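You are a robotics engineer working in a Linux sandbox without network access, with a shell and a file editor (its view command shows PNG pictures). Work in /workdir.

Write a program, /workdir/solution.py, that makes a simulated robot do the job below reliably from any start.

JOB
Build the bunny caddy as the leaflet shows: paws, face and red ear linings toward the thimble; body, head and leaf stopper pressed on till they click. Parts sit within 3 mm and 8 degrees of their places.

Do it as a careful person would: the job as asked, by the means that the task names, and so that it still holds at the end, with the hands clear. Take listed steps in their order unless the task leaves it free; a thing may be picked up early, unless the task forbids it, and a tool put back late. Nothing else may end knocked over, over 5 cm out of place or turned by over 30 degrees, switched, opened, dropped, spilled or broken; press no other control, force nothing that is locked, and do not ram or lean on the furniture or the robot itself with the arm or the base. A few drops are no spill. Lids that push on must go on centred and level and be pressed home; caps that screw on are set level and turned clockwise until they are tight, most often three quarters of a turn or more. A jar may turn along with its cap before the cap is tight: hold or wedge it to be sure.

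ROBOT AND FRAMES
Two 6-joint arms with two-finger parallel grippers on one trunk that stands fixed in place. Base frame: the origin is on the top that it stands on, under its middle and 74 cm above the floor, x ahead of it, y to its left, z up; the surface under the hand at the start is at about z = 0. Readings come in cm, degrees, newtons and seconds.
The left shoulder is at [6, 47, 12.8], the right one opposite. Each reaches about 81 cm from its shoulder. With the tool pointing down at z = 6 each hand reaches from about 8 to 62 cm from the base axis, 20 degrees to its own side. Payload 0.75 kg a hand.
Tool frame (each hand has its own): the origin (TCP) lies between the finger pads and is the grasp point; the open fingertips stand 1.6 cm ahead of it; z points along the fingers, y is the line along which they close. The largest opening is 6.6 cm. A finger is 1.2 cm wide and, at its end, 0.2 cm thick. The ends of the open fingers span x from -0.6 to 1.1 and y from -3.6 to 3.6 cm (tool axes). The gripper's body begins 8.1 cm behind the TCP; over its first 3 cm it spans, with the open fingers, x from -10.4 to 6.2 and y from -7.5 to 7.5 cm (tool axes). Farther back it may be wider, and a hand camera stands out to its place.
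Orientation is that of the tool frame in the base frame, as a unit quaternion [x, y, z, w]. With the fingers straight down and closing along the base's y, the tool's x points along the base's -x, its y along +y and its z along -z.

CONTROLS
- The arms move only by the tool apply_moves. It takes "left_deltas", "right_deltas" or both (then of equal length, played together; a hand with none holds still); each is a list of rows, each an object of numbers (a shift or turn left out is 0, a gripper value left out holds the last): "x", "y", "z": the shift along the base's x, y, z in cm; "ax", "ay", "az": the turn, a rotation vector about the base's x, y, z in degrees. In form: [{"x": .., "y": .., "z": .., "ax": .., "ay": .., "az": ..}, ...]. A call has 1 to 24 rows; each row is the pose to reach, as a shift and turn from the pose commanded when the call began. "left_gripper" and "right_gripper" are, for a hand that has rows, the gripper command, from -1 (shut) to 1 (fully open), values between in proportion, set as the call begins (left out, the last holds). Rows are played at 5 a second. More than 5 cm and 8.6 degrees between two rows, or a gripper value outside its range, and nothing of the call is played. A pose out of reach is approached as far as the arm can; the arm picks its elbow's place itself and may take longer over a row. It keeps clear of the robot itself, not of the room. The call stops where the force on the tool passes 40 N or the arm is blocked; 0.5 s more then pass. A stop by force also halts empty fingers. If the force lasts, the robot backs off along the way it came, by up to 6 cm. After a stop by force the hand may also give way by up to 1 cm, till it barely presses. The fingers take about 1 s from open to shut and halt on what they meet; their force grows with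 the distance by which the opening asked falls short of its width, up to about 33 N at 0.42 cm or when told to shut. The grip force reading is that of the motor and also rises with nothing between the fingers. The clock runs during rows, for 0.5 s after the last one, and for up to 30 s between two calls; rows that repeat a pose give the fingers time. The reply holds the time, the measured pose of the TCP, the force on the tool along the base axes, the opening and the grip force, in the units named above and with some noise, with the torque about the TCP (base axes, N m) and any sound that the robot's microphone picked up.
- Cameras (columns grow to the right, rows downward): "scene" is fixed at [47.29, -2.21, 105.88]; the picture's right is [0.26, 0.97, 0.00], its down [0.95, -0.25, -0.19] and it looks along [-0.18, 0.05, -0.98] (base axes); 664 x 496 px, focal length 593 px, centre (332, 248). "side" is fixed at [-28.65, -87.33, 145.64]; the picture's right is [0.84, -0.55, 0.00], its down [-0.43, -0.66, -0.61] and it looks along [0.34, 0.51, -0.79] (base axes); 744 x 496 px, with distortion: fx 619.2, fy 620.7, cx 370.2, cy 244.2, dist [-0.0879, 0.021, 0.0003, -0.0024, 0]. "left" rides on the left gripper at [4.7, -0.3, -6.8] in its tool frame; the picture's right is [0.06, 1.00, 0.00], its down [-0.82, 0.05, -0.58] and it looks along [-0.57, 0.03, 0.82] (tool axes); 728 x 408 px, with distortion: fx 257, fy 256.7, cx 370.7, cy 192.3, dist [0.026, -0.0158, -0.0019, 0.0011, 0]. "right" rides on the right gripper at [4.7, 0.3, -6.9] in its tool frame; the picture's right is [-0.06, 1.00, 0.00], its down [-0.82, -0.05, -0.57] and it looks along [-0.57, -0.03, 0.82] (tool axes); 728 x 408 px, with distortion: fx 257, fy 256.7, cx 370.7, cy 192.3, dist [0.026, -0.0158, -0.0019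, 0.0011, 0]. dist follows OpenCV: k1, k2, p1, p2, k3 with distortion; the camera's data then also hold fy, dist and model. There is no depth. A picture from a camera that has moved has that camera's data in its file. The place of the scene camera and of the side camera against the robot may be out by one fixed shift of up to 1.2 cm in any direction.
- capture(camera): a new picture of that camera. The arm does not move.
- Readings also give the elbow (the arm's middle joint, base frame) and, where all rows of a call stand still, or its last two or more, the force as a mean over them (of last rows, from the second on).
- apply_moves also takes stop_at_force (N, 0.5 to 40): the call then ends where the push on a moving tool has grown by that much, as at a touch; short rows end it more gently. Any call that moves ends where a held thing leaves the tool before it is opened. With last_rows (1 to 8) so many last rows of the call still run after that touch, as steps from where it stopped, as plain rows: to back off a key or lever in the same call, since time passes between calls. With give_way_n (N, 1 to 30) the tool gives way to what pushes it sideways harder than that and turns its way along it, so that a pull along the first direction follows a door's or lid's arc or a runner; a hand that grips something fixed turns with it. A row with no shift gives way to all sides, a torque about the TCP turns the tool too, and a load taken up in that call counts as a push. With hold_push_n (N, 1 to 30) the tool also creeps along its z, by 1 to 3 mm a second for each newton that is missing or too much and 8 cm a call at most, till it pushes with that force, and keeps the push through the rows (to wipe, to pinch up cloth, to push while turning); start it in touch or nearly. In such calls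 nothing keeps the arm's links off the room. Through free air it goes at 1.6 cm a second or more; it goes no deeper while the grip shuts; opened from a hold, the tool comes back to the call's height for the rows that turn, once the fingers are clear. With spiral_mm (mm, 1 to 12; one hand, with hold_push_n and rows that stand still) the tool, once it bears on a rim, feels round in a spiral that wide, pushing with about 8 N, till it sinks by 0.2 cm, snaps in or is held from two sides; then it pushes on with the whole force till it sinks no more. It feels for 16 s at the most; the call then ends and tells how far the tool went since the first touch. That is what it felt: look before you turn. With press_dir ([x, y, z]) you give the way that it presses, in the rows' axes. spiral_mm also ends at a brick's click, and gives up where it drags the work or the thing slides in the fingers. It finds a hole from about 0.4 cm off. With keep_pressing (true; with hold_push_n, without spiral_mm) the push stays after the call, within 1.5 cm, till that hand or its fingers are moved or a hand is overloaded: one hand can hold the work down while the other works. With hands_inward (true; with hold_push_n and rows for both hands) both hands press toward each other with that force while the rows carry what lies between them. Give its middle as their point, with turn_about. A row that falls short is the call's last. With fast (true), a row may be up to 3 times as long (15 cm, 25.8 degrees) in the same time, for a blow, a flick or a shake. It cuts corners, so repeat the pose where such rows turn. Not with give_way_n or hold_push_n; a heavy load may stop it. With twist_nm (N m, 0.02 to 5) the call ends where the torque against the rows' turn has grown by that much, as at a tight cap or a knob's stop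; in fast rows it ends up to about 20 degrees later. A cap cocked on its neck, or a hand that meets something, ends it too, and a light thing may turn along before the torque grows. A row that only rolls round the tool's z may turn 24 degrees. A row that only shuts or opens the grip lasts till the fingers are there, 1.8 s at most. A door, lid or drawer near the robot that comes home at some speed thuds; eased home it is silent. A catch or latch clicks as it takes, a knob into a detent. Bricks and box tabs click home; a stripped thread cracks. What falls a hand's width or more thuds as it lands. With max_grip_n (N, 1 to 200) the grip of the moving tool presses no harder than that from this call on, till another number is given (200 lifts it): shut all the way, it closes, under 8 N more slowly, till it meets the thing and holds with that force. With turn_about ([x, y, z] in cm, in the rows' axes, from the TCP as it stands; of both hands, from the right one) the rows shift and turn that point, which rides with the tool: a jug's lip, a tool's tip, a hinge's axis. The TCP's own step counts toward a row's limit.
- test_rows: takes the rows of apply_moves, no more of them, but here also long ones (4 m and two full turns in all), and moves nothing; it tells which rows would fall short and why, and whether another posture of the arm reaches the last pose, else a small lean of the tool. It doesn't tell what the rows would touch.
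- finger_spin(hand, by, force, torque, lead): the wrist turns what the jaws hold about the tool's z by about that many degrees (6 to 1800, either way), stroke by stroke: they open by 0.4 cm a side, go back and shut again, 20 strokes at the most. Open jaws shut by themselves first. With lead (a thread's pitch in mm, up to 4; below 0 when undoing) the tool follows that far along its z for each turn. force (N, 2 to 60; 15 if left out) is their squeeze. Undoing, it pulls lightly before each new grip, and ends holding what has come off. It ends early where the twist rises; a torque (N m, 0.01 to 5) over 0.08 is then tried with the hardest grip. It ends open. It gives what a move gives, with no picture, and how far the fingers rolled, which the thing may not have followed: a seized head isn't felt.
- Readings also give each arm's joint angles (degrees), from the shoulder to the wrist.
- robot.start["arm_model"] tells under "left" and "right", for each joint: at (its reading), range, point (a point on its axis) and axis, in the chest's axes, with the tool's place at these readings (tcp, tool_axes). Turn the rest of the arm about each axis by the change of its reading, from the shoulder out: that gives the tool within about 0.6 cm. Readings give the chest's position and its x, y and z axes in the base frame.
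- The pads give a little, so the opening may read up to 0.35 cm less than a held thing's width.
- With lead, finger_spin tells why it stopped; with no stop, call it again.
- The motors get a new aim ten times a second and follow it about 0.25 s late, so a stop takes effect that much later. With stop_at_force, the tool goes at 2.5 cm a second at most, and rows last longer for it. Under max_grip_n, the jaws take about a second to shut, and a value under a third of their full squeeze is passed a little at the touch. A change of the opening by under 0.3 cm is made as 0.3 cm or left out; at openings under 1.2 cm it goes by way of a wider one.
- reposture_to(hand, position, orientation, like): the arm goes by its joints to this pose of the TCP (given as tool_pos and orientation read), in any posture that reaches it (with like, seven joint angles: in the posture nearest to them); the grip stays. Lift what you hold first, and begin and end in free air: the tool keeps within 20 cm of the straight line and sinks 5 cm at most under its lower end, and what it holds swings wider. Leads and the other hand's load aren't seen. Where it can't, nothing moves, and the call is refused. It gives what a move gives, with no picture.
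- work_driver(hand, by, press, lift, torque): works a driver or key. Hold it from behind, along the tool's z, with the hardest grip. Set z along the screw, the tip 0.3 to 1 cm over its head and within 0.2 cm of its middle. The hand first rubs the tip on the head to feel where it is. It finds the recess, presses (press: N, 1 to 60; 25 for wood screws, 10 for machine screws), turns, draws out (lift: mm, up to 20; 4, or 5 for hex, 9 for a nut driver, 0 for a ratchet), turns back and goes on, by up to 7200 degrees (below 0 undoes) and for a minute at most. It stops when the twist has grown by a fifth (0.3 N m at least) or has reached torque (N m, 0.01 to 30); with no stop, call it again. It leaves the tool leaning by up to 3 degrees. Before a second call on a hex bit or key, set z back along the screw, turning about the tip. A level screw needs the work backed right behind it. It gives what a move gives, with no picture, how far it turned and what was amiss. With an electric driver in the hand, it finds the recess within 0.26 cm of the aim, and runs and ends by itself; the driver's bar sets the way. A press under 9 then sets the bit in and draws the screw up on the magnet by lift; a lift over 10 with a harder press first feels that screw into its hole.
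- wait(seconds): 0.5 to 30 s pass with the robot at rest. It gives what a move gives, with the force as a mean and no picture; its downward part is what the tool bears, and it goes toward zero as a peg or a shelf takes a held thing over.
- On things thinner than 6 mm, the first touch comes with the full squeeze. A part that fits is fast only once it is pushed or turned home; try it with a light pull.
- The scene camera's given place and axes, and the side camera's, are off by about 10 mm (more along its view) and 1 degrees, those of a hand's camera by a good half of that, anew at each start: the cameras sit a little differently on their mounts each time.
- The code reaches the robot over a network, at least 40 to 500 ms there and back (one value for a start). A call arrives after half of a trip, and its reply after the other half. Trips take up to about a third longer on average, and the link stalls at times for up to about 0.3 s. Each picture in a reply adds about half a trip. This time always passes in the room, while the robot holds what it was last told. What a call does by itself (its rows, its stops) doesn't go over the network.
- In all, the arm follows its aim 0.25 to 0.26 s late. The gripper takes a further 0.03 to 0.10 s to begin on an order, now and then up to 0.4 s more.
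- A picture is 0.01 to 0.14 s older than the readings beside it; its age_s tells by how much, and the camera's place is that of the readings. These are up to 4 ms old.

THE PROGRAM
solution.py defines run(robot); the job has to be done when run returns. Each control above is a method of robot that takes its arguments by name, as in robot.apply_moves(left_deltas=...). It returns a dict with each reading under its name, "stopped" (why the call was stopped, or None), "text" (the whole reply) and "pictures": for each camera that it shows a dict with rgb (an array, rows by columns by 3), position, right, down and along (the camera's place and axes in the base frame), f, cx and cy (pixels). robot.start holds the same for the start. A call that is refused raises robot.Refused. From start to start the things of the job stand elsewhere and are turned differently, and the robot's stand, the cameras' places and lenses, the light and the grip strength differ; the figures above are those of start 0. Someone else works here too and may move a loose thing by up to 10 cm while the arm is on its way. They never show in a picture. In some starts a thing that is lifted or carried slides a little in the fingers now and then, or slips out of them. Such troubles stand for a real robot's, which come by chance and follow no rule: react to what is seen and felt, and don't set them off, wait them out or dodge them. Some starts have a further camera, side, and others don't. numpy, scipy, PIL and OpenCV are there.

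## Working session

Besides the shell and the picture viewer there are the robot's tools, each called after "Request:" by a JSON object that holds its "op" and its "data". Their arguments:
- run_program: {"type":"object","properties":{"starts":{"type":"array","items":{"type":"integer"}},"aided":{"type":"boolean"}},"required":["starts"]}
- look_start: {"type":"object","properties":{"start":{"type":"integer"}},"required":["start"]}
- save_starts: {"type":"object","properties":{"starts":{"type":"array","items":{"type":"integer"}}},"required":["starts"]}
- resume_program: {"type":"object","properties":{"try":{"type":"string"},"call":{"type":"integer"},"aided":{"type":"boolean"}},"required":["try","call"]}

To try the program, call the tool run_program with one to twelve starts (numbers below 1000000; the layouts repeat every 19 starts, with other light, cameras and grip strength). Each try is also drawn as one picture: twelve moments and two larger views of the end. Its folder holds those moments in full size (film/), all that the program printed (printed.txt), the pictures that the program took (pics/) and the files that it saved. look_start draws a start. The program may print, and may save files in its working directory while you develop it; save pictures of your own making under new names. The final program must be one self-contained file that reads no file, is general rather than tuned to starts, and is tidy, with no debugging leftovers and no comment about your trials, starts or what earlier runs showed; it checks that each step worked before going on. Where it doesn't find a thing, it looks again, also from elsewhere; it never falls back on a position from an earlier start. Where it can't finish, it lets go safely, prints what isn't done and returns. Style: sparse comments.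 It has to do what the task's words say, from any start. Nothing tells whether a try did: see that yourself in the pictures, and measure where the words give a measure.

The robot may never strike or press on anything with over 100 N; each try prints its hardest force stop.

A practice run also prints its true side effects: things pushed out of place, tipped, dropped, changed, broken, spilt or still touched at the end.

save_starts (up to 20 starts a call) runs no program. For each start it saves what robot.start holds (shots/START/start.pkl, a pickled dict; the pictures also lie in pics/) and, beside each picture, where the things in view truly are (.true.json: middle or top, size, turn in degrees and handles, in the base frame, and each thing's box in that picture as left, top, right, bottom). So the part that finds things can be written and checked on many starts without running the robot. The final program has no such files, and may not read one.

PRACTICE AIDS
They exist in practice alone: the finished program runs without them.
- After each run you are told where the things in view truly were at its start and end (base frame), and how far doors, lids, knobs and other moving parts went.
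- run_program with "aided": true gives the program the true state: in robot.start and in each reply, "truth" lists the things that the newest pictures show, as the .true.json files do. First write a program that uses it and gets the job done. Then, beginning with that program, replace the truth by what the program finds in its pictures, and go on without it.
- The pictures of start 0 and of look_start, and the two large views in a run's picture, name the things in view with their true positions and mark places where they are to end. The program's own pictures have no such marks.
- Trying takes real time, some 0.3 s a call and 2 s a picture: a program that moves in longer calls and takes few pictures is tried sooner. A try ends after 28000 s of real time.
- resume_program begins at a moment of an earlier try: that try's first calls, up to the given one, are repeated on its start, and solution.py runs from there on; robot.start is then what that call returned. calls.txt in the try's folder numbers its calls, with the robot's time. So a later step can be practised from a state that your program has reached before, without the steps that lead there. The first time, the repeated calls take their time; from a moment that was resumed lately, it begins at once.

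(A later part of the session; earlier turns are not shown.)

```bash
cd /workdir && cat rig.py main.py && cat b devrun.py d2.py d4.py
```

```text
from arm import *


# ---------------------------------------------------------------- moving and looking

# What a move puts up with: cm aside, cm in height, degrees.
ROUGH, SNUG, STRAIGHT, FINE = (np.repeat(row, (2, 1, 3)) for row in
                               ((0.15, 0.2, 1.5), (0.08, 0.08, 1.2), (0.08, 0.05, 0.5), (0.04, 0.06, 1)))
STRETCHED, FELL_SHORT = 23, 'it fell short'


class Rig:
    """Both arms and their cameras among the things on the table."""

    def __init__(self, robot):
        self.robot = robot
        self.arms = [Arm(robot.start, name) for name in ('left', 'right')]
        self.random = np.random.default_rng(0)
        self.things = []
        self.fixtures = [(POLE, np.eye(4))] + [(PEDESTAL, pose(arm.chain.shoulder * [1, 1, 0])) for arm in self.arms]
        self.unknown = []
        self.heard = []

    def other(self, arm):
        return self.arms[1 - self.arms.index(arm)]

    def tools(self):
        return {arm: arm.tool() for arm in self.arms}

    def solids(self, without=()):
        tools = self.tools()
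        return [(t.shape, t.placed(tools)) for t in self.things if t.pose is not None and t not in without]

    def clearance(self, arm, q, gap=None, without=(), alone=False, load=None):
        """The least gap between the arm at each q and everything else, apart from the things in without."""
        centres, radii, own = arm.spheres(q, arm.gap if gap is None else gap)
        if load is not None:
            beads, sizes = load.shape.beads
            centres = np.concatenate([at(arm.tool(q) @ load.pose, beads), centres], -2)
            radii = np.r_[sizes, radii]
        room = self.solids((*without, arm.load)) + self.unknown + self.fixtures
        least = np.minimum(np.minimum(gaps(room, centres, radii), centres[..., 2] - radii).min(-1), own)
        if not alone:
            least = np.minimum(least, self.apart(centres, radii, self.other(arm)))
        return np.where(arm.chain.room(q) > min(0, arm.chain.room(arm.q) - 0.5), least, -9)

    @staticmethod
    def apart(centres, radii, other, q=None):
        theirs, sizes, _ = other.spheres(other.q if q is None else q, other.gap)
        theirs, sizes = theirs[1::2], sizes[1::2] + 0.5
        squares = (centres ** 2).sum(-1)[..., None] + (theirs ** 2).sum(-1) - 2 * centres @ theirs.T
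        return ((np.sqrt(np.maximum(squares, 0)) - sizes).min(-1) - radii).min(-1) - 1

    def take(self, reply):
        for arm in self.arms:
            arm.read(reply)
        self.heard += [reply['heard']] if reply.get('heard') else []
        return reply

    def play(self, arm, path, gap=None):
        """Commands these joint vectors in turn; tells why the move stopped, if it did."""
        grip = {} if gap is None else {arm.name + '_gripper': float(np.clip(2 * gap / WIDEST - 1, -1, 1))}
        path = np.array([arm.command, *path])
        counts = 1 + strides(arm.chain.tool(path), 4.7, 8.1).astype(int)
        path = np.vstack([np.linspace(a, b, n + 1)[1:] for a, b, n in zip(path, path[1:], counts)])
        for i in range(0, len(path), 20):
            origin, piece = arm.chain.tool(arm.command), path[i:i + 20]
            rows = [dict(zip(('x', 'y', 'z', 'ax', 'ay', 'az'), offset(T, origin).tolist()))
                    for T in arm.chain.tool(piece)]
            reply = self.take(self.robot.apply_moves(**{arm.name + '_deltas': rows}, **grip))
            arm.command = piece[-1]
            short = any(words in reply['text'] for words in ('commanded pose is now', 'out of reach'))
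            if reply['stopped'] or short or arm.motors[2] < STRETCHED:
                self.bend(arm)
                arm.command = arm.q
                return reply['stopped'] or FELL_SHORT
        return None

    def bend(self, arm):
        """Bends the elbow if it is nearly straight, where rows could make it go over."""
        if arm.motors[2] < STRETCHED:
            q = arm.motors + (45 - arm.motors[2]) * np.array([0, -0.55, 1, 0, -0.45, 0])
            T = arm.chain.tool(q)
            with suppress(self.robot.Refused):
                self.take(self.robot.reposture_to(
                    hand=arm.name, position=T[:3, 3].tolist(), orientation=Rotation.from_matrix(T[:3, :3]).as_quat().tolist(),
                    like=np.insert(q * arm.chain.signs, 2, 0).tolist()))

    def drive(self, arm, path, harmless=None):
        stopped = self.play(arm, path)
        if stopped not in (None, harmless):
            raise Trouble(f'the {arm.name} arm was stopped: {stopped}')
        return stopped

    def glide(self, arm, knots):
        """Moves through the joint vectors knots, easing in and out; tells whether the arm got there."""
        knots = np.array([arm.command, *knots])
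        s = np.linspace(0, len(knots) - 1, 20 * len(knots))
        fine = np.stack([np.interp(s, np.arange(len(knots)), joint) for joint in knots.T], 1)
        rows = np.maximum(strides(arm.chain.tool(fine), 4.4, 7.6), np.abs(np.diff(fine, axis=0)).max(1) / 10)
        way = np.r_[0, np.cumsum(rows + 1e-9)]
        n = int(np.ceil(way[-1])) + 2
        speed = np.minimum(np.minimum(np.arange(n) + 1, np.arange(n, 0, -1)), 3)
        marks = np.cumsum(speed) / speed.sum() * way[-1]
        path = np.stack([np.interp(marks, way, joint) for joint in fine.T], 1)
        if self.drive(arm, [*path, path[-1]], FELL_SHORT):
            return False
        arm.anchor(np.sign(path[-1] - path[-3]) * (np.abs(path[-1] - path[-3]) > 0.6))
        return True

    def slide(self, arm, T, strain=0):
        """Moves the tool straight to T, leading each joint by its lag."""
        here = arm.tool()
        way = offset(T, here)
        n = int(max(norm(way[:3]) / 0.6, norm(way[3:]) / 4)) + 1
        path = arm.joints(np.array([nudged(here, way * k / n) for k in range(n + 1)]))
        rate = np.diff(path, axis=0)
        if arm.chain.room(path).min() < -2 or np.abs(rate).max() > 15:
            raise Trouble(f'the {arm.name} arm cannot reach there')
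        ways = np.sign(rate) * (np.abs(rate) * n > STIR)
        path = path[1:] + arm.lead(ways) + strain
        self.drive(arm, [*path, path[-1], path[-1]])
        return ways[-1]

    def servo(self, arm, T, tolerance, point=(0, 0, 0), rounds=6):
        """Brings that point of the tool to its place at T through free air; tells the error left, in tolerances."""
        far = offset(T, arm.tool())
        if norm(far[:3]) > 0.7 or norm(far[3:]) > 2.5:
            arm.anchor(self.slide(arm, T))
        for left in range(rounds, -1, -1):
            here, before = arm.tool(), arm.q
            error = np.r_[at(T, point) - at(here, point), offset(T, here)[3:]]
            step = arm.trim(error, at(here, point), tolerance, arm.lead())
            if np.abs(error / tolerance).max() < 1 or not left or not step.any():
                return np.abs(error / tolerance).max()
            ways = np.sign(step)
            turning = ways * (arm.command - before) < -0.5 * arm.lag
            self.drive(arm, [np.where(ways, before + 0.9 * step + ways * arm.lag, arm.command)] * 3)
            short = ways * (0.9 * step - arm.q + before)
            arm.lag = np.clip(arm.lag + 0.3 * short * turning, 0.5 * LAG, 1.6 * LAG)
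            arm.anchor(ways)

    def sink(self, arm, T, axis, tip, mouth, floor, force):
        """Feeds the tool's point tip down the axis through its place at T, closely steered while it is above mouth.

        Ends at floor or where it is held up with about that force, and tells the height that it got to.
        """
        def height():
            return (at(arm.tool(), tip) - at(T, tip)) @ axis

        lead, behind, waits = arm.lead(), 0, 3
        for _ in range(45):
            here, before = arm.tool(), height()
            free = before > mouth + 0.3
            if before < floor or behind > (1.3 if free else force / 10):
                break
            aside = at(T, tip) + before * axis - at(here, tip)
            if not free and (before < mouth or behind):
                aside = unit(aside) * max(norm(aside) - 0.25, 0) * (not behind)
            feed = 0.5 if before > mouth + 0.9 or floor + 1 < before < mouth - 0.4 else 0.25
            if waits and mouth < before < mouth + 0.5 and norm(aside) > 0.07:
                feed, waits = 0, waits - 1
            error = np.r_[0.75 * aside - feed * axis, offset(T, here)[3:] * (not behind)]
            step = arm.trim(error, at(here, tip), FINE if abs(before - mouth - 0.15) < 0.45 else STRAIGHT, lead)
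            ways = np.sign(step)
            lead, earlier = np.where(ways, ways * arm.lag, lead), lead
            self.drive(arm, [arm.command + step + lead - earlier] * 3)
            gained = before - height()
            if gained > 0.6 * feed > 0:
                behind = 0
                if free:
                    arm.command = arm.q + lead
            elif feed:
                behind += feed - gained
        return height()

    def push(self, arm, tip, most=36):
        """Pushes down with the tool's point tip, harder and harder, till something clicks or gives way."""
        start, q, point, heard = arm.command, arm.q, at(arm.tool(), tip), len(self.heard)
        for force in np.arange(4, 70, 3):
            start = start + 0.7 * (q - arm.q) * [1, 0, 1, 1, 1, 1]
            stopped = self.play(arm, [start + arm.strain(-UP * force, point)] * 4)
            if stopped or len(self.heard) > heard or arm.force[2] > most or norm(at(arm.tool(), tip) - point) > 0.8:
                break

    def clicked(self):
        return any('snap' in sound or 'click' in sound for sound in self.heard)

    def relax(self, arm, gap=None, rows=1):
        """Commands the pose that the arm has got to, so that it neither creeps nor presses."""
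        self.play(arm, [arm.q] * rows, gap)

    def route(self, arm, goal, tries=40, margin=1.5):
        """Joint vectors that lead clear of everything to goal, or None; two trees grow from the ends till they meet."""
        start = arm.q
        ends, tools = self.clearance(arm, np.array([start, goal]), load=arm.load), arm.tool(np.array([start, goal]))

        def toward(a, b):
            q = a + (b - a) * np.linspace(0, 1, 3 + int(np.abs(b - a).max() / 2.5))[:, None]
            away = norm(arm.tool(q)[:, None, :3, 3] - tools[:, :3, 3])
            free = self.clearance(arm, q, load=arm.load) >= np.minimum(margin, (ends - 0.15 + 0.15 * away).min(1))
            return b if free.all() else q[max(free.argmin() - 1, 0)]

        def length(a, b):
            return norm((a - b) * [1, 1, 1, 0.4, 0.4, 0.2])

        def grow(tree, via):
            nearest = min(tree, key=lambda way: length(way[-1], via))
            for way in [tree[0]] + [nearest] * (nearest is not tree[0]):
                tree.append(way + [toward(way[-1], via)])
                if tree[-1][-1] is via:
                    return tree[-1]
            return None

        def shortened(knots):
            far = next((k for k in range(len(knots) - 1, 1, -1) if toward(knots[0], knots[k]) is knots[k]), 1)
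            return [knots[far]] + (shortened(knots[far:]) if far < len(knots) - 1 else [])

        if toward(start, goal) is goal:
            return [goal]
        backed = [arm.joints(shifted(T @ pose(-UP * back), rise * (UP + 0.5 * unit(arm.chain.shoulder - T[:3, 3]))))
                  for T in tools for back, rise in ((0, 5), (0, 10), (0, 16), (5, 0), (8, 5))]
        share, stray = self.random.uniform([[[-0.2]], [[0.3]]], 1.2, (2, 3 * tries, 1))
        vias = start + (goal - start) * share.clip(0, 1) + stray * self.random.normal(
            [0, -10, -6, 0, 0, 0], [15, 15, 18, 30, 30, 35], (3 * tries, 6))
        vias = np.vstack([*backed, arm.home, vias])
        vias = vias[(self.clearance(arm, vias, load=arm.load) >= margin) & (arm.chain.room(vias) > 3)][:tries]
        trees = [[start]], [[goal]]
        vias[:40] = vias[np.argsort(length(vias[:40], start) + length(vias[:40], goal))]
        for via in vias:
            out, back = (grow(tree, via) for tree in trees)
            if out and back:
                return shortened(out + back[-2::-1])
        return None

    def travel(self, arm, goal):
        for _ in range(3):
            knots = self.route(arm, goal) or self.route(arm, goal, 200) or self.route(arm, goal, 200, 0.8)
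            if knots is None:
                break
            if self.glide(arm, knots):
                return
        raise Trouble(f'no free way for the {arm.name} arm')

    def park(self, arm):
        """Takes the arm home, the other one first if that is in its way, and opens an empty hand there."""
        if np.abs(arm.q - arm.home).max() > 3:
            knots, other = self.route(arm, arm.home, 120), self.other(arm)
            if knots is None and np.abs(other.q - other.home).max() > 3:
                self.go_to_one(other, [other.home])
            if knots is None or not self.glide(arm, knots):
                self.travel(arm, arm.home)
        if arm.load is None and arm.gap < WIDEST - 0.5:
            self.relax(arm, WIDEST, rows=4)

    def narrow(self, arm, gap):
        """Closes the empty hand to gap, at home if something may stand between the fingers here."""
        if self.clearance(arm, np.tile(arm.q, (8, 1)), np.linspace(gap, arm.gap, 8)).min() < 0.8:
            self.park(arm)
        if gap < arm.gap - 0.3:
            self.relax(arm, gap, rows=4)

    def capture(self, arm, calibrated=True):
        picture = self.robot.capture(camera=arm.name)['pictures'][arm.name]
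        T = arm.tool() @ arm.mount
        if arm.gains is None:
            arm.gains = white_balance(View(picture, T))
        robot = self.fixtures + self.other(arm).bulk() + (arm.bulk() if calibrated else [])
        view = View(picture, T, arm.gains, self.tools(), robot)
        view.q = arm.q
        if not calibrated:
            view.block_dark()
        return view

    def viewpoints(self, arm, targets, distances, elevations, off_axis=(8, 52), n=9000):
        """Random joint vectors from which the camera has one of the targets that far off the tool's axis."""
        def between(span):
            return self.random.uniform(*span, n)

        sight = leaning(between((-180, 180)), 90 - between(elevations), between((-180, 180)))
        R = sight @ rx(between((-12, 12))) @ ry(between(off_axis))
        targets = np.reshape(targets, (-1, 3))
        eyes = targets[self.random.integers(len(targets), size=n)] - sight[:, :, 2] * between(distances)[:, None]
        q = arm.joints(pose(eyes - R @ arm.mount[:3, 3], R))
        q = q[(arm.chain.room(q) > 3) & (np.abs(q[:, [0, 3]]) < (100, 120)).all(1) & (eyes[:, 0] < 62)][:1000]
        return q[self.clearance(arm, q) >= 1.5]

    def go_to_one(self, arm, choices):
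        """Travels to the first of these joint vectors that has a free way."""
        for q in choices[:6]:
            knots = self.route(arm, q)
            if knots is not None and self.glide(arm, knots):
                return True
        return False

    def watch(self, arm, probes, earlier=(), hidden=(), distances=(11, 19), elevations=(25, 88)):
        """A close view of the points probes, from where it adds most to the views from the earlier eyes."""
        point = probes.mean(0)
        q = self.viewpoints(arm, point, distances, elevations)[:500]
        if not len(q):
            return None
        eyes = (arm.tool(q) @ arm.mount)[:, :3, 3]
        framed, distance = in_sight(arm, q, probes)
        solids = self.solids(hidden) + self.fixtures + self.other(arm).bulk()
        clear = np.array([cast_all(solids, p, unit(eyes - p))[0] for p in probes]).T > distance
        seen = (framed & clear).mean(1)

        def information(eye):
            u = unit(eye - point)
            return (np.eye(3) - u[..., None] * u[..., None, :]) * (15 / norm(eye - point))[..., None, None] ** 2

        total = 0.15 * np.eye(3) + sum(map(information, earlier)) + information(eyes) * seen[:, None, None] ** 3
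        doubt = np.log(np.linalg.det(total[:, :2, :2]) * np.linalg.det(total))
        order = np.argsort(0.12 * effort(arm, q) - doubt)
        if self.go_to_one(arm, q[order[seen[order] > max(0.25, 0.7 * seen.max())]]):
            self.relax(arm)
            return self.capture(arm)
        return None


def effort(arm, q):
    """Roughly the seconds that a move to q takes."""
    return np.abs((q - arm.q) * [1, 1, 1, 0.7, 0.7, 0.6]).max(-1) / 30


def in_sight(arm, q, X):
    """Which points the camera at each q has in the free part of its picture, and their distances."""
    T = arm.tool(q)
    rays = at(inv(T), X) - arm.mount[:3, 3]
    C = rays @ arm.mount[:3, :3]
    framed = (np.abs(C[..., 0]) < 1.3 * C[..., 2]) & (np.abs(C[..., 1]) < 0.68 * C[..., 2])
    past_tips = C[..., 1] < -0.21 * C[..., 2]
    between_fingers = np.abs(rays[..., 1]) < 0.044 * arm.gap * norm(rays)
    return framed & (past_tips | between_fingers), norm(rays)
from job import *


def run(robot):
    job = Job(robot)
    try:
        job.survey()
        job.build()
    except job.mishaps as mishap:
        print('Stopped:', mishap)
    job.withdraw()
    missing = [part.name for part in job.parts if part not in job.done or part.clicks != part.clicked]
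    print('Not done: ' + ', '.join(missing) if missing else 'The caddy is built.')
./build.sh geo.py kin.py parts.py vision.py arm.py rig.py calib.py find.py grip.py job.py "$@"
from job import *
import pickle, time, os
np.set_printoptions(precision=2,suppress=True,linewidth=220)
class Tap:
    "counts calls, logs replies"
    def __init__(s,robot,first=0): s.r=robot; s.start=robot.start; s.n=first; s.log=[]; s.pics=[]; s.tag=''; s.truth=[]; s.Refused=robot.Refused
    def __getattr__(s,k):
        f=getattr(s.r,k)
        def call(**a):
            r=f(**a); s.n+=1
            new=r.get('truth') or []; s.truth=[t for t in s.truth if t['name'] not in [u['name'] for u in new]]+new
            s.log.append(dict(n=s.n,k=k,tag=s.tag,a=a,r={x:y for x,y in r.items() if x not in('pictures','arm_model')}))
            if k=='capture':
                rig=s.job.rig; np.save(f'p{len(s.pics)}.npy',r['pictures'][a['camera']]['rgb'])
                s.pics.append(dict(n=s.n,cam=a['camera'],pic={k:v for k,v in r['pictures'][a['camera']].items() if k!='rgb'},fault=[x.fault for x in rig.arms],truth=r.get('truth'),q=[x.q for x in rig.arms],gap=[x.gap for x in rig.arms],tag=s.tag,things=things_of(s.job)))
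            return r
        return call
def things_of(job): return {t.name:(t.pose,t.holder and t.holder.name) for t in job.rig.things}
def state_of(job,**more):
    return dict(things=things_of(job),arms=[{k:getattr(a,k) for k in('fault','gains','lag','command','q','gap','given_mount')} for a in job.rig.arms],done=[p.name for p in job.done],clicked=[p.clicked for p in job.parts],heaps=[(h[0].pieces[0].field[3:-3,3:-3,3:-3]<0,h[0].low) for h in job.scout.heaps],**more)
def restore(job,st):
    for a,d in zip(job.rig.arms,st['arms']):
        for k,v in d.items(): setattr(a,k,v)
        a.correct(a.fault); a.load=None
        if np.ndim(a.lag)>1: a.lag=LAG
    for t in job.rig.things:
        t.pose,h=st['things'][t.name]; t.holder=h and job.rig.arms[h=='right']
        if h: t.holder.load=t
    job.done=[p for p in job.parts if p.name in st['done']]
    for p,c in zip(job.parts,st['clicked']): p.clicked=c
    job.rig.unknown=job.scout.heaps=[(Shape(Heap(*h)),np.eye(4)) for h in st.get('heaps',[])]
def slim(start): return {k:v for k,v in start.items() if k!='pictures'}|{'pictures':{n:{k:v for k,v in start['pictures'][n].items() if k!='rgb'} for n in('left','right')}}
def begin(robot,src=None):
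    "src=(run,checkpoint name)"
    if src:
        d=pickle.load(open(f'/workdir/runs/{src[0]}/ck.pkl','rb')); st=d['ck'][src[1]]
        tap=Tap(robot,st['n']); tap.start=d['start']
    else: tap=Tap(robot); tap.start=slim(robot.start)
    job=Job(tap); tap.job=job; tap.ck={}; tap.t0=time.time()
    if src: restore(job,st); tap.st=st
    return tap,job
def mark(tap,name,**more):
    tap.ck[name]=state_of(tap.job,n=tap.n,**more); tap.tag=name
    pickle.dump(dict(start=tap.start,ck=tap.ck),open('ck.pkl','wb')); tap.say(f'[{name}] t {time.time()-tap.t0:.0f} cpu {time.process_time():.0f}')
def finish(tap):
    arms=tap.job.rig.arms
    pickle.dump(dict(log=tap.pics,calls=tap.log,start=tap.start,fault=[a.fault for a in arms],gains=[a.gains for a in arms],base=tap.job.base.pose,things=things_of(tap.job)),open('log.pkl','wb'))
def instrument(tap,job):
    "dev logging to a file"
    rig=job.rig; F=open('dev.txt','w',buffering=1)
    def say(*a): print(f'{tap.n:4d} p{len(tap.pics):<3d}',*a,file=F)
    tap.say=say
    def wrap_(obj,name,after):
        f=getattr(obj,name)
        def g(*a,**k):
            n=tap.n; pre=[t.pose for t in a if isinstance(t,Thing)]
            try: r=f(*a,**k)
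            except Trouble as e: say(name,'TROUBLE',e); raise
            except Exception as e:
                import traceback; say(name,'CRASH',traceback.format_exc(limit=-2).replace('\n','|')[:600]); raise
            after(r,n,pre,*a,**k); return r
        setattr(obj,name,g)
    def tr(p):
        if p.pose is None: return 'LOST'
        c=at(p.placed(rig.tools()),p.shape.middle); ts=[t for t in tap.truth if t['name']==TN.get(p.name)]
        if not ts: return ''
        t=min(ts,key=lambda t:norm(t['centre']-c)); return (t['centre'],t['yaw'],t['tilt'])
    wrap_(rig,'servo',lambda r,n,pre,arm,T,tol,point=(0,0,0),rounds=0: say('  servo',tap.n-n,at(arm.tool(),point)-at(T,point),offset(arm.tool(),T)[3:].round(1)) if r>3 else None)
    def trace(arm,n): 
        for c in tap.log[len(tap.log)-(tap.n-n):]:
            r=c['r']; T=pose(r[arm.name+'_tool_pos'],Rotation.from_quat(r[arm.name+'_orientation']).as_matrix())
            yield arm.tool(arm.chain.joints(T)),r.get(arm.name+'_mean force',r[arm.name+'_force'])
    def sunk(r,n,pre,arm,T,axis,tip,mouth,floor,force):
        e=[(at(t,tip)-at(T,tip),f) for t,f in trace(arm,n)]
        say(f'  sink mouth {mouth} -> {r:.2f} rot',offset(arm.tool(),T)[3:].round(1),'h/side/Fz',' '.join(f'{100*d@axis:.0f}/{100*norm(d-d@axis*axis):.0f}/{f[2]:.0f}' for d,f in e),rig.heard)
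    def pushed(r,n,pre,arm,tip):
        e=list(trace(arm,n)); say('  push z/Fz',' '.join(f'{100*(at(t,tip)-at(e[0][0],tip))[2]:.0f}/{f[2]:.0f}' for t,f in e),'moved',at(e[-1][0],tip)-at(e[0][0],tip),offset(e[-1][0],e[0][0])[3:].round(1),rig.heard)
    wrap_(rig,'sink',sunk); wrap_(rig,'push',pushed)
    fits=[]; init=Fit.__init__
    def init2(s,*a,**k): init(s,*a,**k); fits[:]=[s]
    Fit.__init__=init2
    def dd(p,pre): return offset(p.pose,pre[0]) if p.pose is not None and pre[0] is not None else ''
    wrap_(job,'measure',lambda r,n,pre,p,views: say('  measure',len(views),np.array([*fits[0].score.values()]),'n',np.array([*fits[0].count.values()]).astype(int),'d',dd(p,pre),'BASE MOVED'*(r is None)))
    wrap_(job,'regard',lambda r,n,pre,p,views: say('  regard',len(views),r,f'{fits[0].score[p]:.2f} n {fits[0].count[p]:.0f} d',dd(p,pre)))
    wrap_(job,'confirm',lambda r,n,pre,p,views: say('  confirm',len(views),f'{fits[0].score[p]:.2f}',dd(p,pre),'at',at(p.pose,p.shape.middle).round(1),f'tilt {angle(p.pose[:3,2],UP):.0f}',tr(p)))
    wrap_(job,'pick',lambda r,n,pre,g,m: say('pick',g.part.name,r,m.arm.name,'seat' if m.seating else 'REST',f'score {m.score:.1f} tilts {angle(m.pick[:3,2],-UP):.0f} {angle(m.place[:3,2],-UP):.0f} h {g.height[m.kind]} cost {g.cost[m.kind]:.2f} w {g.width[m.kind]} gap {m.arm.gap}'))
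    wrap_(job,'inspect',lambda r,n,pre,p,v: say('inspect',p.name,p.pose is not None and (p.misfit(),bool(p.in_place())),p.clicked,tr(p)))
    wrap_(job,'put_down',lambda r,n,pre,g,c: say('put_down',g.part.name,at(g.part.pose,g.part.shape.middle).round(1)))
    wrap_(job,'insert',lambda r,n,pre,g,c: say('INSERT FAILED',g.part.name) if not r else None)
    wrap_(job,'check_front',lambda r,n,pre,p,v: say('  front',r,'extra calls',tap.n-n,'' if r else 'TROUBLE') if p.name in('body','head') else None)
    wrap_(rig,'play',lambda r,n,pre,*a: say('  FAILED play',r[:80],a[0].motors.round()) if r else None)
    def glided(r,n,pre,arm,knots):
        e=arm.tool()[:3,3]-arm.tool(knots[-1])[:3,3]; c=rig.clearance(arm,arm.q,load=arm.load); c0=rig.clearance(arm,knots[-1],load=arm.load)
        say('  servo glide',e.round(1),f'clear {c:.1f} planned {c0:.1f}')
    wrap_(rig,'glide',glided)
    wrap_(job,'drag',lambda r,n,pre,p: say('DRAGGED',p.name))
    wrap_(job,'advance',lambda *a: None)
    wrap_(job,'mount',lambda r,n,pre,p: mark(tap,p.name))
    wrap_(job,'review',lambda *a: mark(tap,'review'))
    wrap_(job.scout,'find',lambda r,n,pre,p: say('FOUND',p.name,at(p.pose,p.shape.middle).round(1),f'tilt {angle(p.pose[:3,2],UP):.0f}',tr(p)))
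    wrap_(job.scout,'close_views',lambda r,n,pre,p: say('  close look',p.name,at(p.pose,p.shape.middle).round(1),len(r)))
    def surveyed(*a):
        for p in rig.things:
            if p.pose is None: say('SURVEY missed',p.name); continue
            t=tr(p); c=at(p.pose,p.shape.middle)
            if t and (norm(c-t[0])>1.6 or abs(angle(p.pose[:3,2],UP)-t[2])>15): say('SURVEY wrong',p.name,c.round(1),f'tilt {angle(p.pose[:3,2],UP):.0f}',t)
        mark(tap,'survey')
    wrap_(job.scout,'survey',surveyed); wrap_(job.scout,'find_base',lambda *a: say('FOUND base',job.base.pose[:3,3]))
    crun=Calibration.run
    def run2(s):
        r=crun(s); say('calibration' if r else 'calibration FAILED',s.misfit.round(1)); return r
    Calibration.run=run2
def drive_all(robot,src=None,first=None):
    import traceback
    tap,job=begin(robot,src); instrument(tap,job)
    try:
        try:
            if not src: job.survey()
            if first: first(tap,job)
            job.build()
        except job.mishaps as e: print('Stopped:',str(e)[:200]); tap.say('STOPPED',e)
        job.withdraw()
        print('done',len(job.done),'calls',tap.n,'pics',len(tap.pics))
    except Exception: traceback.print_exc(limit=-2); tap.say('CRASH',traceback.format_exc())
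    finally: finish(tap)
TN={'body':'bunny body','collar':'bunny collar','head':'bunny head','thimble':'thimble','spool':'wooden spool','pincushion':'pincushion','carrot':'carrot needle tube','leaf stopper':'leaf stopper','left ear':'wooden ear','right ear':'wooden ear','base':'caddy base'}
from devrun import *
def run(robot): drive_all(robot)
from devrun import *
import json
def run(robot):
    run_,ck,n,name,last,upto=json.load(open('/workdir/res.json'))
    def first(tap,job):
        tap.n=n
        for a in job.rig.arms: a.read(robot.start); a.command=a.q
        p=[p for p in job.parts if p.name==name][0]; p.pose=None; p.last=np.array(last)
        for p in job.parts:
            if p not in job.done: job.mount(p)
            if p.name==upto: raise Trouble('enough')
    drive_all(robot,(run_,ck),first)
```

```bash
cd /workdir && cat find.py
```

```text
from calib import *


# ---------------------------------------------------------------- finding things

class Mosaic:
    """What several views show above a patch of the table."""

    STEP = 0.5

    def __init__(self, views, solids=(), centre=(30, 0), reach=200):
        self.views, self.solids = views, solids
        self.xs, self.ys = (np.arange(max(low, c - reach), min(high, c + reach), self.STEP)
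                            for c, (low, high) in zip(np.clip(centre, (0, -60), (62, 60)), ((-10, 68), (-66, 66))))
        self.layers = {}

    def layer(self, z):
        """For each view: the cells it shows at height z, their pixels, colours and weights."""
        if z not in self.layers:
            X = grid(self.xs, self.ys, [z])
            self.layers[z] = []
            for view in self.views:
                cells = np.flatnonzero(norm(X - view.eye) < min(55, 3 * view.eye[2]))
                cells = cells[view.shows(X[cells])]
                rays = X[cells] - view.eye
                cells = cells[cast_all(self.solids, view.eye, unit(rays))[0] > norm(rays) - 2]
                uv = view.pixels(X[cells])
                self.layers[z].append((view, cells, X[cells], view.colours(uv), 25 / np.maximum(norm(X[cells] - view.eye), 20)))
        return self.layers[z]

    def mean(self, z, judge):
        total, weight = np.zeros((2, len(self.xs) * len(self.ys)))
        for view, cells, X, F, w in self.layer(z):
            total[cells] += w * judge(view, X, F)
            weight[cells] += w
        return (total / (weight + 0.4)).reshape(len(self.xs), -1)

    def votes(self, paint, z):
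        return self.mean(z, lambda view, X, F: likeness(F, paint))

    def ball_votes(self, radius, z):
        def ringed(view, X, F):
            score = np.zeros(len(X))
            cream = likeness(F, CREAM) > 0.3
            X = X[cream, None]
            u = unit(np.cross(X - view.eye, view.pose[:3, 1] + 0.01))
            v = unit(np.cross(X - view.eye, u))
            a = 2 * np.pi * spaced(12, 1)[:, None]
            ring = u * np.cos(a) + v * np.sin(a)
            A, B = (view.colours(view.pixels(X + r * ring)) for r in (radius - 0.4, radius + 0.5))
            edge = np.clip((contrast(A, B) - 0.03) / 0.12, 0, 1) * likeness(A, CREAM)
            score[cream] = np.sqrt(edge * np.roll(edge, 6, 1)).mean(1)
            return score

        return self.mean(z, ringed)

    def ridge_votes(self, width, z):
        def ridge(view, X, F):
            ring = width / 2 * rz(np.arange(0, 360, 30))[:, :, 0]
            darker = np.clip((F[:, :1] - view.colours(view.pixels(X[:, None] + ring))[..., 0]) / 0.15, 0, 1)
            return likeness(F, CREAM) * np.minimum(darker, np.roll(darker, 6, 1)).mean(1)

        return self.mean(z, ridge)

    def peaks(self, layers, size, least, most):
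        blob = np.max([gaussian_filter(votes, 0.35 * size / self.STEP) - 0.7 * gaussian_filter(votes, 1.6 * size / self.STEP)
                       for votes in layers], 0)
        i, j = np.nonzero((blob == maximum_filter(blob, 7)) & (blob > least))
        order = np.argsort(-blob[i, j])[:most]
        return np.c_[self.xs[i], self.ys[j]][order]

    def plan(self, probes, yaws, z):
        """The score and pose at which probes (paint, weight, points) agree best with the table, best first."""
        maps = [self.votes(paint, z).astype('f4') for paint, _, _ in probes]
        best, turned = np.full(maps[0].shape, -9.0), np.zeros(maps[0].shape)
        for yaw in yaws:
            score = 0
            for votes, (_, weight, points) in zip(maps, probes):
                cells = np.rint(np.array(points) @ rz(yaw)[:2, :2].T / self.STEP).astype(int) + 55
                kernel = np.zeros((111, 111), 'f4')
                np.add.at(kernel, tuple(cells.T), weight / len(cells))
                score = score + cv2.filter2D(votes, -1, kernel, borderType=cv2.BORDER_CONSTANT)
            turned, best = np.where(score > best, yaw, turned), np.maximum(score, best)
        i, j = np.nonzero(best == maximum_filter(best, 31))
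        return [pose([self.xs[i[k]], self.ys[j[k]], 0], rz(turned[i[k], j[k]])) for k in np.argsort(-best[i, j])]


def frame(w, h, n=9):
    s = np.linspace(-0.5, 0.5, n)
    return np.vstack([grid(s * w, [-h / 2, h / 2]), grid([-w / 2, w / 2], s * h)])


BASE_PLAN = [(MINT, 1, frame(19, 11)), (MINT, -1, frame(23.5, 15)), (MINT, -0.3, [CARROT_HOLE, THIMBLE_PEG, BODY_PEG])]
BOARD_PLAN = [(FELT, 1, frame(21.5, 19.5)), (FELT, -1, frame(25, 23)), (FELT, -0.5, frame(11, 1.5) + [0, 7]),
              (BROWN, 0.5, frame(11, 1.5) + [0, 7])]
LEAFLET_PLAN = [(WHITE, 1, grid(np.arange(-20, 21, 2), [0.7, 1.5])), (WHITE, -1, grid(np.arange(-20, 21, 2), [-0.7, -2])),
                (WHITE, -0.3, grid([-22, 22], [0.7, 1.5]))]


def nearest_views(views, point, solids, most):
    def shows(view):
        rays = point + grid(*[(-0.7, 0.7)] * 3) - view.eye
        return (view.shows(rays + view.eye) & (cast_all(solids, view.eye, unit(rays))[0] > norm(rays) - 2.5)).mean() > 0.6

    return sorted(filter(shows, views), key=lambda view: norm(view.eye - point))[:most]


def fit_flat(thing, guesses, views, others=()):
    """Puts a thing that lies flat at the best of the guesses, refined; tells the score."""
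    found = []
    for thing.pose in guesses:
        seen = sorted(views, key=lambda view: -view.shows(at(thing.pose, thing.shape.cloud)).mean()
                      / norm(view.eye - at(thing.pose, thing.shape.middle)))[:5]
        score = Fit({thing: FLAT}, seen, others, (10, 7, 4, 3, 2), STILL).score[thing]
        found.append((score, thing.pose))
    score, thing.pose = max(found, key=lambda pair: pair[0])
    return score


# From the head's centre: the ear slots, the neck hole, the eyes and the nose.
HEAD_MARKS = np.array([(-SLOT_X, 0, 2.33), (SLOT_X, 0, 2.33), (0, 0, -2.2),
                       (-0.98, -2.33, 0.78), (0.98, -2.33, 0.78), (0, -2.75, 0)])


def head_marks(view, centre, rotations):
    """How plainly each mark shows with the head in each rotation, how squarely it faces the view, and where it is."""
    out = HEAD_MARKS @ np.swapaxes(rotations, 1, 2)
    X = centre + out
    plain = np.median(view.colours(view.pixels(centre + grid(*[(-1.2, 0, 1.2)] * 3)))[:, 0])
    F = view.colours(view.pixels(X))
    there = np.clip((plain - F[..., 0] - 0.25) / 0.45, 0, 1)
    there[:, -1] = np.clip((F[:, -1, 1] - 0.14) / 0.1, 0, 1)
    return there, (unit(out) * unit(view.eye - X)).sum(-1) * view.shows(X) * (X[..., 2] > 0.6), X


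def mark_scores(centre, views, rotations):
    """How well the head's marks match the views in each rotation."""
    score = np.zeros(len(rotations))
    for view in views:
        there, square, _ = head_marks(view, centre, rotations)
        score += ((there - 0.35) * np.clip(3 * square - 0.3, 0, 1)) @ [1.5, 1.5, 1.5, 1, 1, 1]
    return score


def face_votes(head, views, solids):
    """Above zero if the views show the face where the head's pose has it, below zero if on the far side."""
    total = 0
    for view in views:
        T = head.placed(view.tools)
        there, square, X = head_marks(view, at(T, head.blob), T[:3, :3] @ rz([0, 180]))
        rays = (X - view.eye).reshape(-1, 3)
        clear = (cast_all(solids, view.eye, unit(rays))[0] > norm(rays)).reshape(2, -1)
        total += ((2 * there - 1) * (square > 0.25) * clear)[:, 3:].sum(1) @ [1, -1]
    return total


def body_spin(T, views, solids):
    """The turn about its axis that brings a body at T to look as in the views."""
    turns = np.arange(-180, 180, 10)
    scores = match(BODY, T @ pose(R=rz(turns)), np.zeros((1, 3)), views, solids, 0.15)[:, 0]
    return turns[(scores + 0.015 * (turns == 0)).argmax()]


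def heights(solids, xy):
    eye = np.array([30, 0, 5000])
    rays = unit(np.c_[xy, np.zeros(len(xy))] - eye)
    return np.maximum(eye[2] + cast_all(solids, eye, rays)[0] * rays[:, 2], 0)


def ground(things):
    return [(thing.shape, thing.pose) for thing in things if not isinstance(thing, Part)]


def credit(T, views, others):
    """How far a lying ear's fit may be trusted: it must not sink into things, nor be darker than its surroundings."""
    points = at(T, EAR.cloud)
    tops = [heights(ground(others), points[:, :2] + aside) for aside in grid(*[(-0.35, 0.35)] * 2)]
    across = at(T, UP * 0.9) + 0.4 * UP + np.outer((0, -1.1, 1.1), unit(np.cross(T[:3, 2], UP)))
    light = np.array([view.colours(view.pixels(across))[:, 0] for view in views if view.shows(across).all()]).reshape(-1, 3)
    lighter = (light[:, 0] - light[:, 1:].max(1)).sum() / (len(light) + 0.1)
    return np.interp((np.min(tops, 0) - points[:, 2]).max(), (0.45, 0.85), (1, 0.3)) * np.interp(lighter, (-0.2, 0.1), (0.3, 1))


def identify(part, xy, views, others):
    """Puts the part in the resting pose near xy that fits the views best; tells the score."""
    solids = [(thing.shape, thing.pose) for thing in others]
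    under = ground(thing for thing in others if thing.shape is not LEAFLET)
    levels = np.unique(heights(under, xy + grid(*[(-1.5, 0, 1.5)] * 2)).round(1))
    levels = levels[levels < 2.6] if levels[0] < 2.6 else np.array([DECK])
    seen = nearest_views(views, np.r_[xy, levels[-1] + 1.5], solids, 4)
    if not seen:
        return 0
    poses = np.array([part.resting(np.r_[xy, levels[-1]], R) for R in part.rests])
    steps = np.arange(-1.6, 1.7, 0.4)
    shifts = grid(steps, steps, levels - levels[-1])
    scores = match(part.shape, poses, shifts, seen[:3], solids)
    merit, found = scores.max(1), [(0, None)]
    for _ in range(4):
        i = merit.argmax()
        if merit[i] < max(0.6 * scores.max(), 0.04):
            break
        part.pose = shifted(poses[i], shifts[scores[i].argmax()])
        found.append((settle_pose(part, seen, others), part.pose))
        merit[angle(poses[:, :3, 2], poses[i, :3, 2]) < 40] = 0
    score, part.pose = max(found, key=lambda pair: pair[0])
    return score


def painted(shape, T, views, solids):
    """What share of the shape's surface has its own colours in the views."""
    inner, hits = at(T, 0.7 * shape.probes + 0.3 * shape.middle), []
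    for view in views:
        rays = unit(inner - view.eye)
        depth, paint, _ = cast_all([(shape, T)], view.eye, rays)
        plain = view.shows(inner) & (paint > DARK) & (cast_all(solids, view.eye, rays)[0] > depth)
        hits += list(likeness(view.colours(view.pixels(inner)), paint)[plain])
    return sum(hits) / (len(hits) + 3)


def settle_pose(part, views, others):
    """Refines a part's pose, trying the ways it may be turned in itself; tells the score."""
    def refined(T, reaches, give=LOOSE):
        part.pose = T
        return Fit({part: give}, views, others, reaches, STILL).score[part], part.pose

    shape, first, solids = part.shape, part.pose, [(thing.shape, thing.pose) for thing in others]
    score, T = refined(first, (8, 6, 4, 3, 2))
    if shape is HEAD:
        centre, found = at(T, part.blob), [(score, T)]
        for rotations in (rz(np.arange(0, 360, 3)), Rotation.random(20000, random_state=0).as_matrix()):
            R = rotations[mark_scores(centre, views, rotations).argmax()]
            found.append(refined(pose(centre - R @ part.blob, R), (4, 3, 2)))
        scores, poses = map(np.array, zip(*found))
        marks = mark_scores(centre, views, poses[:, :3, :3])
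        score, T = max(scores), poses[np.argmax(scores + 0.15 * marks)]
    elif shape is BODY:
        score, T = refined(T @ pose(R=rz(body_spin(T, views, solids))), (5, 4, 3, 2))
    elif shape is EAR and abs(T[2, 2]) < 0.7:
        resting = refined(first, (8, 6, 4, 3, 2), np.where(np.abs(first[2, :3]) > 0.7, [[0.05], [20]], [[3], [0.5]]).ravel())
        score, T = max(((s * credit(U, views, others), U) for s, U in ((score, T), resting)), key=lambda pair: pair[0])
    plumb = UP * np.sign(T[2, 2])
    if angle(T[:3, 2], plumb) < 20:
        R, middle = swing(T[:3, 2], plumb) @ T[:3, :3], at(T, shape.middle)
        level = refined(pose(middle - R @ shape.middle, R), (4, 3, 2), np.array([3, 3, 3, 0.1, 0.1, 20]))
        if level[0] > score - 0.05:
            score, T = level
    part.pose = T
    if (shape is HEAD and face_votes(part, views, solids) + 0.5 * T[:3, 1] @ first[:3, 1] < 0
            or shape is EAR and painted(EAR, T @ ABOUT, views, solids) > painted(EAR, T, views, solids) + 0.1):
        part.pose = T @ ABOUT
    return score * min(1, painted(shape, part.pose, views, solids) / 0.5)


def recognise(part, views, others):
    """Refines the part's pose in close views, or tries its other ways of lying there; tells the score."""
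    xy = at(part.pose, part.shape.middle)[:2]
    found = [(settle_pose(part, views, others), part.pose)]
    if found[0][0] < 0.45:
        found.append((identify(part, xy, views, others) - 0.05, part.pose))
    score, part.pose = max(found, key=lambda pair: pair[0])
    return score


def seat_guess(part, views, others):
    """The part's pose on its seat, as high and, if it has play there, as slanted as it looks."""
    seat = part.on.pose @ part.seat
    turned = rz(0 if part.pose is None else azimuth((inv(seat) @ part.pose)[:3, 0]))
    outward = np.sign(part.seat[0, 3]) * np.arange(-6, 25, 3)
    slants = grid(np.arange(-6, 7, 3), outward, [0]) if part.shape is EAR else np.zeros((1, 3))
    poses = [seat @ pose(UP * 0.6, turn(slant) @ turned) @ pose(-UP * 0.6) for slant in slants]
    shifts = np.arange(0, part.depth, 0.4)[:, None] * seat[:3, 2]
    scores = match(part.shape, poses, shifts, views, [(thing.shape, thing.pose) for thing in others]) - 0.04 * shifts.any(1)
    i, j = np.unravel_index(scores.argmax(), scores.shape)
    return shifted(poses[i], shifts[j])


def candidates(part, mosaic):
    if part.shape is HEAD:
        yield from mosaic.peaks([mosaic.ball_votes(2.6, z) for z in (2.3, 3.1)], 1.2, 0.04, 10)
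        return
    layers = [mosaic.votes(part.paint, z) ** 2 for z in (1.2, 2.3, 3.1, 4.5)]
    yield from mosaic.peaks(layers, part.shape.half.min() + 0.5, 0.02, 6)
    if part.shape is SPOOL:
        yield from mosaic.peaks([mosaic.votes(WOOD, z + 4.2) ** 2 for z in (0, BOARD_TOP)], 2.2, 0.02, 6)
    if part.shape is EAR:
        yield from mosaic.peaks([mosaic.ridge_votes(2.6, z + 0.6) for z in (0, BOARD_TOP, DECK)], 1.8, 0.04, 10)


def search(part, mosaic, others, places, blanks):
    """Puts the part where the mosaic's views show it best, at one of places or away from blanks; tells the score."""
    solids = [(thing.shape, thing.pose) for thing in others]
    taken = [at(t.pose, t.shape.middle) for t in others if t.shape is part.shape]
    found = [(0, None)]

    def note(score):
        if all(norm(at(part.pose, part.shape.middle) - twin) > 1.5 for twin in taken):
            found.append((score, part.pose))

    for place in places:
        part.pose = place
        score = settle_pose(part, nearest_views(mosaic.views, at(place, part.shape.middle), solids, 4), others)
        if score > 0.25 and norm(part.pose[:3, 3] - place[:3, 3]) < 1.2:
            note(score + 0.2)
    for xy in candidates(part, mosaic):
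        if max(score for score, _ in found) > 0.7:
            break
        column = np.c_[[xy] * 3, (1.5, 3, 5)]
        if any(norm(xy - blank) < 3 for blank in blanks) or any(
                isinstance(t, Part) and t.shape.distance(at(inv(t.pose), column)).min() < -0.2 for t in others):
            continue
        score = identify(part, xy, mosaic.views, others)
        if score and -0.6 < at(part.pose, part.shape.cloud)[:, 2].min() < 3.2:
            note(score)
    score, part.pose = max(found, key=lambda pair: pair[0])
    return score


def clutter(views, solids):
    """The large heaps that are none of the solids: the cells through which hardly any view shows bare table."""
    axes = np.arange(0, 64), np.arange(-70, 71), np.arange(0.3, 9)
    X = grid(*axes)
    odd, seen = np.zeros((2, len(X)))
    for view in views:
        cells = np.flatnonzero(view.shows(X) & (norm(X - view.eye) < 55))
        uv, size = view.pixels(X[cells]), view.size // 4
        known = cast_all(solids, view.eye, view.rays(grid(*map(np.arange, size)) * 4 + 1.5))[0].reshape(size) < np.inf
        free = ~maximum_filter(known, 3)[tuple((uv // 4).astype(int).T)]
        seen[cells] += free
        odd[cells] += free & (likeness(view.colours(uv), TABLE) < 0.3)
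    filled = (odd > 0.7 * seen + 0.2).reshape([len(axis) for axis in axes])
    filled = np.logical_and.accumulate(binary_closing(np.pad(filled, 1, 'edge'))[1:-1, 1:-1, 1:-1], 2)
    heaps, _ = label(binary_opening(filled[..., 0], np.ones((3, 3))))
    large = (np.bincount(heaps.ravel()) > 50)[heaps] & (heaps > 0)
    filled &= maximum_filter(large, 3)[..., None]
    return [(Shape(Heap(filled, X[0])), np.eye(4))] * int(filled.any())


class Scout:
    """Finds the things on the table, and finds them again when they are not where they were."""

    ANYWHERE = (Shape(Hull(grid([-10, 70], [-70, 70], [0, 8.5]))), np.eye(4))
    BEYOND = (Shape(Hull([(x, y, z) for x, z in ((43, 0), (57, 29), (80, 0), (80, 29)) for y in (-35, 35)])), np.eye(4))

    def __init__(self, rig):
        self.rig = rig
        self.base, self.leaflet = Thing('base', BASE), Thing('leaflet', LEAFLET)
        self.boards = [Thing('bunny board', BUNNY_BOARD), Thing('notions board', NOTIONS_BOARD)]
        self.parts = kit(self.base)
        rig.things = [self.base, self.leaflet, *self.boards, *self.parts]
        rig.unknown, self.heaps = [self.ANYWHERE, self.BEYOND], []
        cells = grid(np.arange(0, 61, 3), np.arange(-60, 61, 3), [2])
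        self.cells = cells[gaps(rig.fixtures, cells, 0) > 1]

    def others(self, *things):
        return [t for t in self.rig.things if t.pose is not None and t not in things]

    def covered(self, view):
        distance = norm(self.cells - view.eye)
        return view.shows(self.cells) & (distance < min(42, 2 * view.eye[2]))

    def sweep(self, arm, views, weight, count):
        """Adds up to count views of the cells that weigh most and have been seen least."""
        rig, cells = self.rig, self.cells
        rig.park(rig.other(arm))
        for _ in range(count):
            want = weight * 0.35 ** sum(map(self.covered, views)) * (cells[:, 1] * arm.chain.side > -8)
            if want.sum() < 0.04 * weight.sum():
                break
            targets = cells[rig.random.choice(len(cells), 200, p=want / want.sum())]
            q = rig.viewpoints(arm, targets, (22, 36), (45, 88))[:300]
            framed, distance = in_sight(arm, q, cells)
            eyes = (arm.tool(q) @ arm.mount)[:, :3, 3]
            framed &= distance < np.minimum(42, 2 * eyes[:, 2:])
            best = np.argsort(-(framed @ want))[:20]
            value = np.array([(framed[k] & (cast_all(rig.fixtures + arm.bulk(q[k])[1:], eyes[k], unit(cells - eyes[k]))[0]
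                                            > distance[k])) @ want for k in best])
            if len(best) and rig.go_to_one(arm, q[best[np.argsort(0.03 * effort(arm, q[best]) - value / (value.max() + 1e-9))]]):
                views.append(rig.capture(arm))

    def spot_leaflet(self, views):
        if self.leaflet.pose is None:
            guesses = Mosaic(views).plan(LEAFLET_PLAN, np.arange(-110, -69, 2), 0)
            ahead = [T for T in guesses if T[0, 3] > 30 and abs(T[1, 3]) < 30][:3]
            if ahead and fit_flat(self.leaflet, ahead, views) < 0.3:
                self.leaflet.pose = None

    def moved(self, thing, views):
        """Whether the views show the thing's place without it."""
        known = thing.pose
        fit = Fit({thing: FLAT / 10}, views, self.others(thing), (4, 3, 2), STILL)
        thing.pose = known
        return fit.count[thing] > 60 and fit.score[thing] < 0.3

    def spot_boards(self, views):
        """Finds the boards that are unknown or have moved; the parts on them move along."""
        known = {board: board.pose for board in self.boards}
        lost = [board for board in self.boards if board.pose is None or self.moved(board, views[-8:])]
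        guesses = Mosaic(views).plan(BOARD_PLAN, np.arange(0, 360, 4), BOARD_TOP)[:3] if lost else []
        fits = [(fit_flat(board, [T], views, self.others(*lost)), board, board.pose) for board in lost for T in guesses]
        for board in lost:
            board.pose = None
        for score, board, T in sorted(fits, key=lambda fit: -fit[0]):
            if score > 0.4 and board.pose is None and all(
                    other.pose is None or norm(other.pose[:3, 3] - T[:3, 3]) > 18 for other in self.boards):
                board.pose = T
        for board in lost:
            if known[board] is not None:
                board.pose = known[board] if board.pose is None else board.pose
                for part in self.parts:
                    if part.pose is not None and not part.holder and (
                            np.abs(at(inv(known[board]) @ part.pose, part.shape.middle)[:2]) < board.shape.half[:2]).all():
                        part.pose = board.pose @ inv(known[board]) @ part.pose

    def usual_places(self, part, views):
        """Where the part may stand half hidden: on its seat once it has been handled, or an ear in the rack."""
        places, rack = [], self.boards[0].pose
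        if part.last is not None and part.on.pose is not None:
            seen = nearest_views(views, at(part.goal, part.shape.middle), self.rig.solids((part,)), 3)
            places.append(seat_guess(part, seen, self.others(part)))
        if part.shape is EAR and rack is not None:
            places += [rack @ pose([x, 7, BOARD_TOP]) for x in (-3.5, 3.5)]
        return places

    def close_views(self, part):
        """Two close views of where the part is thought to be, by the nearer arm that can take them."""
        rig, views = self.rig, []
        for arm in sorted(rig.arms, key=lambda arm: -arm.chain.side * part.pose[1, 3]):
            for _ in range(2 - len(views)):
                rig.park(rig.other(arm))
                view = rig.watch(arm, at(part.pose, part.shape.probes), [view.eye for view in views], (part,), (13, 26), (35, 88))
                views += [view] * (view is not None)
        return views

    def spot_parts(self, parts, views, sure, *patch):
        """Finds these parts in the views; a find that scores under sure is looked at closely before it is believed."""
        screens = [(t.shape, t.pose) for t in self.others() if t is self.leaflet]
        mosaic = Mosaic(views[:], screens, *patch)
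        for part in sorted(parts, key=lambda part: (part.shape in (HEAD, THIMBLE)) + 2 * (part.shape is EAR)):
            pale, blanks = 0.1 * (part.shape in (HEAD, EAR)), []
            for _ in range(3):
                score = search(part, mosaic, self.others(part), self.usual_places(part, views), blanks)
                if score > sure + pale:
                    break
                close = self.close_views(part) if score > 0.2 else []
                if close and recognise(part, close, self.others(part)) > 0.27 + pale:
                    break
                doubtful, part.pose = part.pose, None
                if score <= 0.2:
                    break
                blanks.append(at(doubtful, part.shape.middle)[:2])
                views += close
                mosaic = Mosaic(views[:], screens, *patch)

    @contextmanager
    def wary(self):
        """Keeps the hands above anything that may stand where it isn't known to."""
        rig = self.rig
        for arm in rig.arms:
            rig.park(arm)
        rig.unknown = [self.ANYWHERE] + [self.BEYOND] * (self.leaflet.pose is None)
        try:
            yield
        finally:
            rig.unknown = self.heaps + [self.BEYOND] * (self.leaflet.pose is None)

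    def survey(self):
        with self.wary():
            self.base.pose, views = calibrate(self.rig)
            for _ in range(3):
                fresh = []
                for arm in self.rig.arms:
                    self.sweep(arm, fresh, np.ones(len(self.cells)), 7)
                views += fresh
                self.spot_leaflet(views)
                self.spot_boards(views)
                self.spot_parts([part for part in self.parts if part.pose is None], views, 0.42)
                if all(thing.pose is not None for thing in self.rig.things):
                    break
            self.heaps = clutter(views, self.rig.solids())
        self.check_base()

    def check_base(self):
        rig = self.rig
        with self.wary():
            view = rig.watch(rig.arms[0], at(self.base.pose, BASE.probes), (), (self.base,), (22, 30), (45, 88))
        if view is not None and self.moved(self.base, [view]):
            self.find_base()

    def forget(self, part):
        if part.last is None:
            part.last = at(part.placed(self.rig.tools()), part.shape.middle)
        if part.holder:
            part.holder.load = None
        part.pose = part.holder = None

    def look_round(self, last):
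        """Takes more and more views, in widening circles round last."""
        views, away = [], norm(self.cells[:, :2] - last[:2])
        for reach, count in ((10, 3), (22, 3), (200, 7), (200, 4)):
            weight = np.exp(-(away / reach) ** 2)
            arms = [arm for arm in self.rig.arms if arm.load is None]
            for arm in sorted(arms, key=lambda arm: -arm.chain.side * (weight @ self.cells[:, 1]))[:1 + (reach > 10)]:
                self.sweep(arm, views, weight, count)
            yield views, reach

    def find(self, part):
        last = self.base.pose[:3, 3] if part.last is None else part.last
        with self.wary():
            for views, reach in self.look_round(last):
                self.spot_leaflet(views)
                self.spot_boards(views)
                self.spot_parts([part], views, 1, last[:2], reach + 4)
                if part.pose is not None:
                    return
        raise Trouble(f'the {part.name} was not found')

    def find_base(self):
        last = self.base.pose
        with self.wary():
            for views, _ in self.look_round(last[:3, 3]):
                found = Mosaic(views).plan(BASE_PLAN, np.arange(0, 180, 4), DECK)[:1]
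                if fit_flat(self.base, [T @ pose(R=rz(a)) for T in found for a in (0, 180)], views) > 0.4:
                    return
                self.base.pose = last
        raise Trouble('the caddy base was not found')

    def spots(self, part):
        """Bare places on the table or a board with room round them, the best first."""
        xs, ys = np.arange(6, 54, 0.5), np.arange(-46, 46, 0.5)
        xy = grid(xs, ys)
        top = heights(self.rig.solids((part,)) + self.rig.fixtures, xy)
        top[gaps(self.heaps, np.c_[xy, top], 0) < 1] = 9
        top = top.reshape(len(xs), -1)

        def within(mask):
            return distance_transform_edt(np.pad(mask, 1), 0.5)[1:-1, 1:-1].ravel()

        level = np.maximum(within(top < 0.1), within(np.abs(top - BOARD_TOP) < 0.1))
        score = np.minimum(within(top < 1), 9) - 0.08 * np.abs(xy[:, 1]) - 0.08 * np.abs(xy[:, 0] - 27)
        score[level < part.shape.half.max() + 1] = -99
        for _ in range(6):
            best = score.argmax()
            if score[best] > -99:
                yield np.r_[xy[best], top.flat[best]]
            score[norm(xy - xy[best]) < 12] = -99
```

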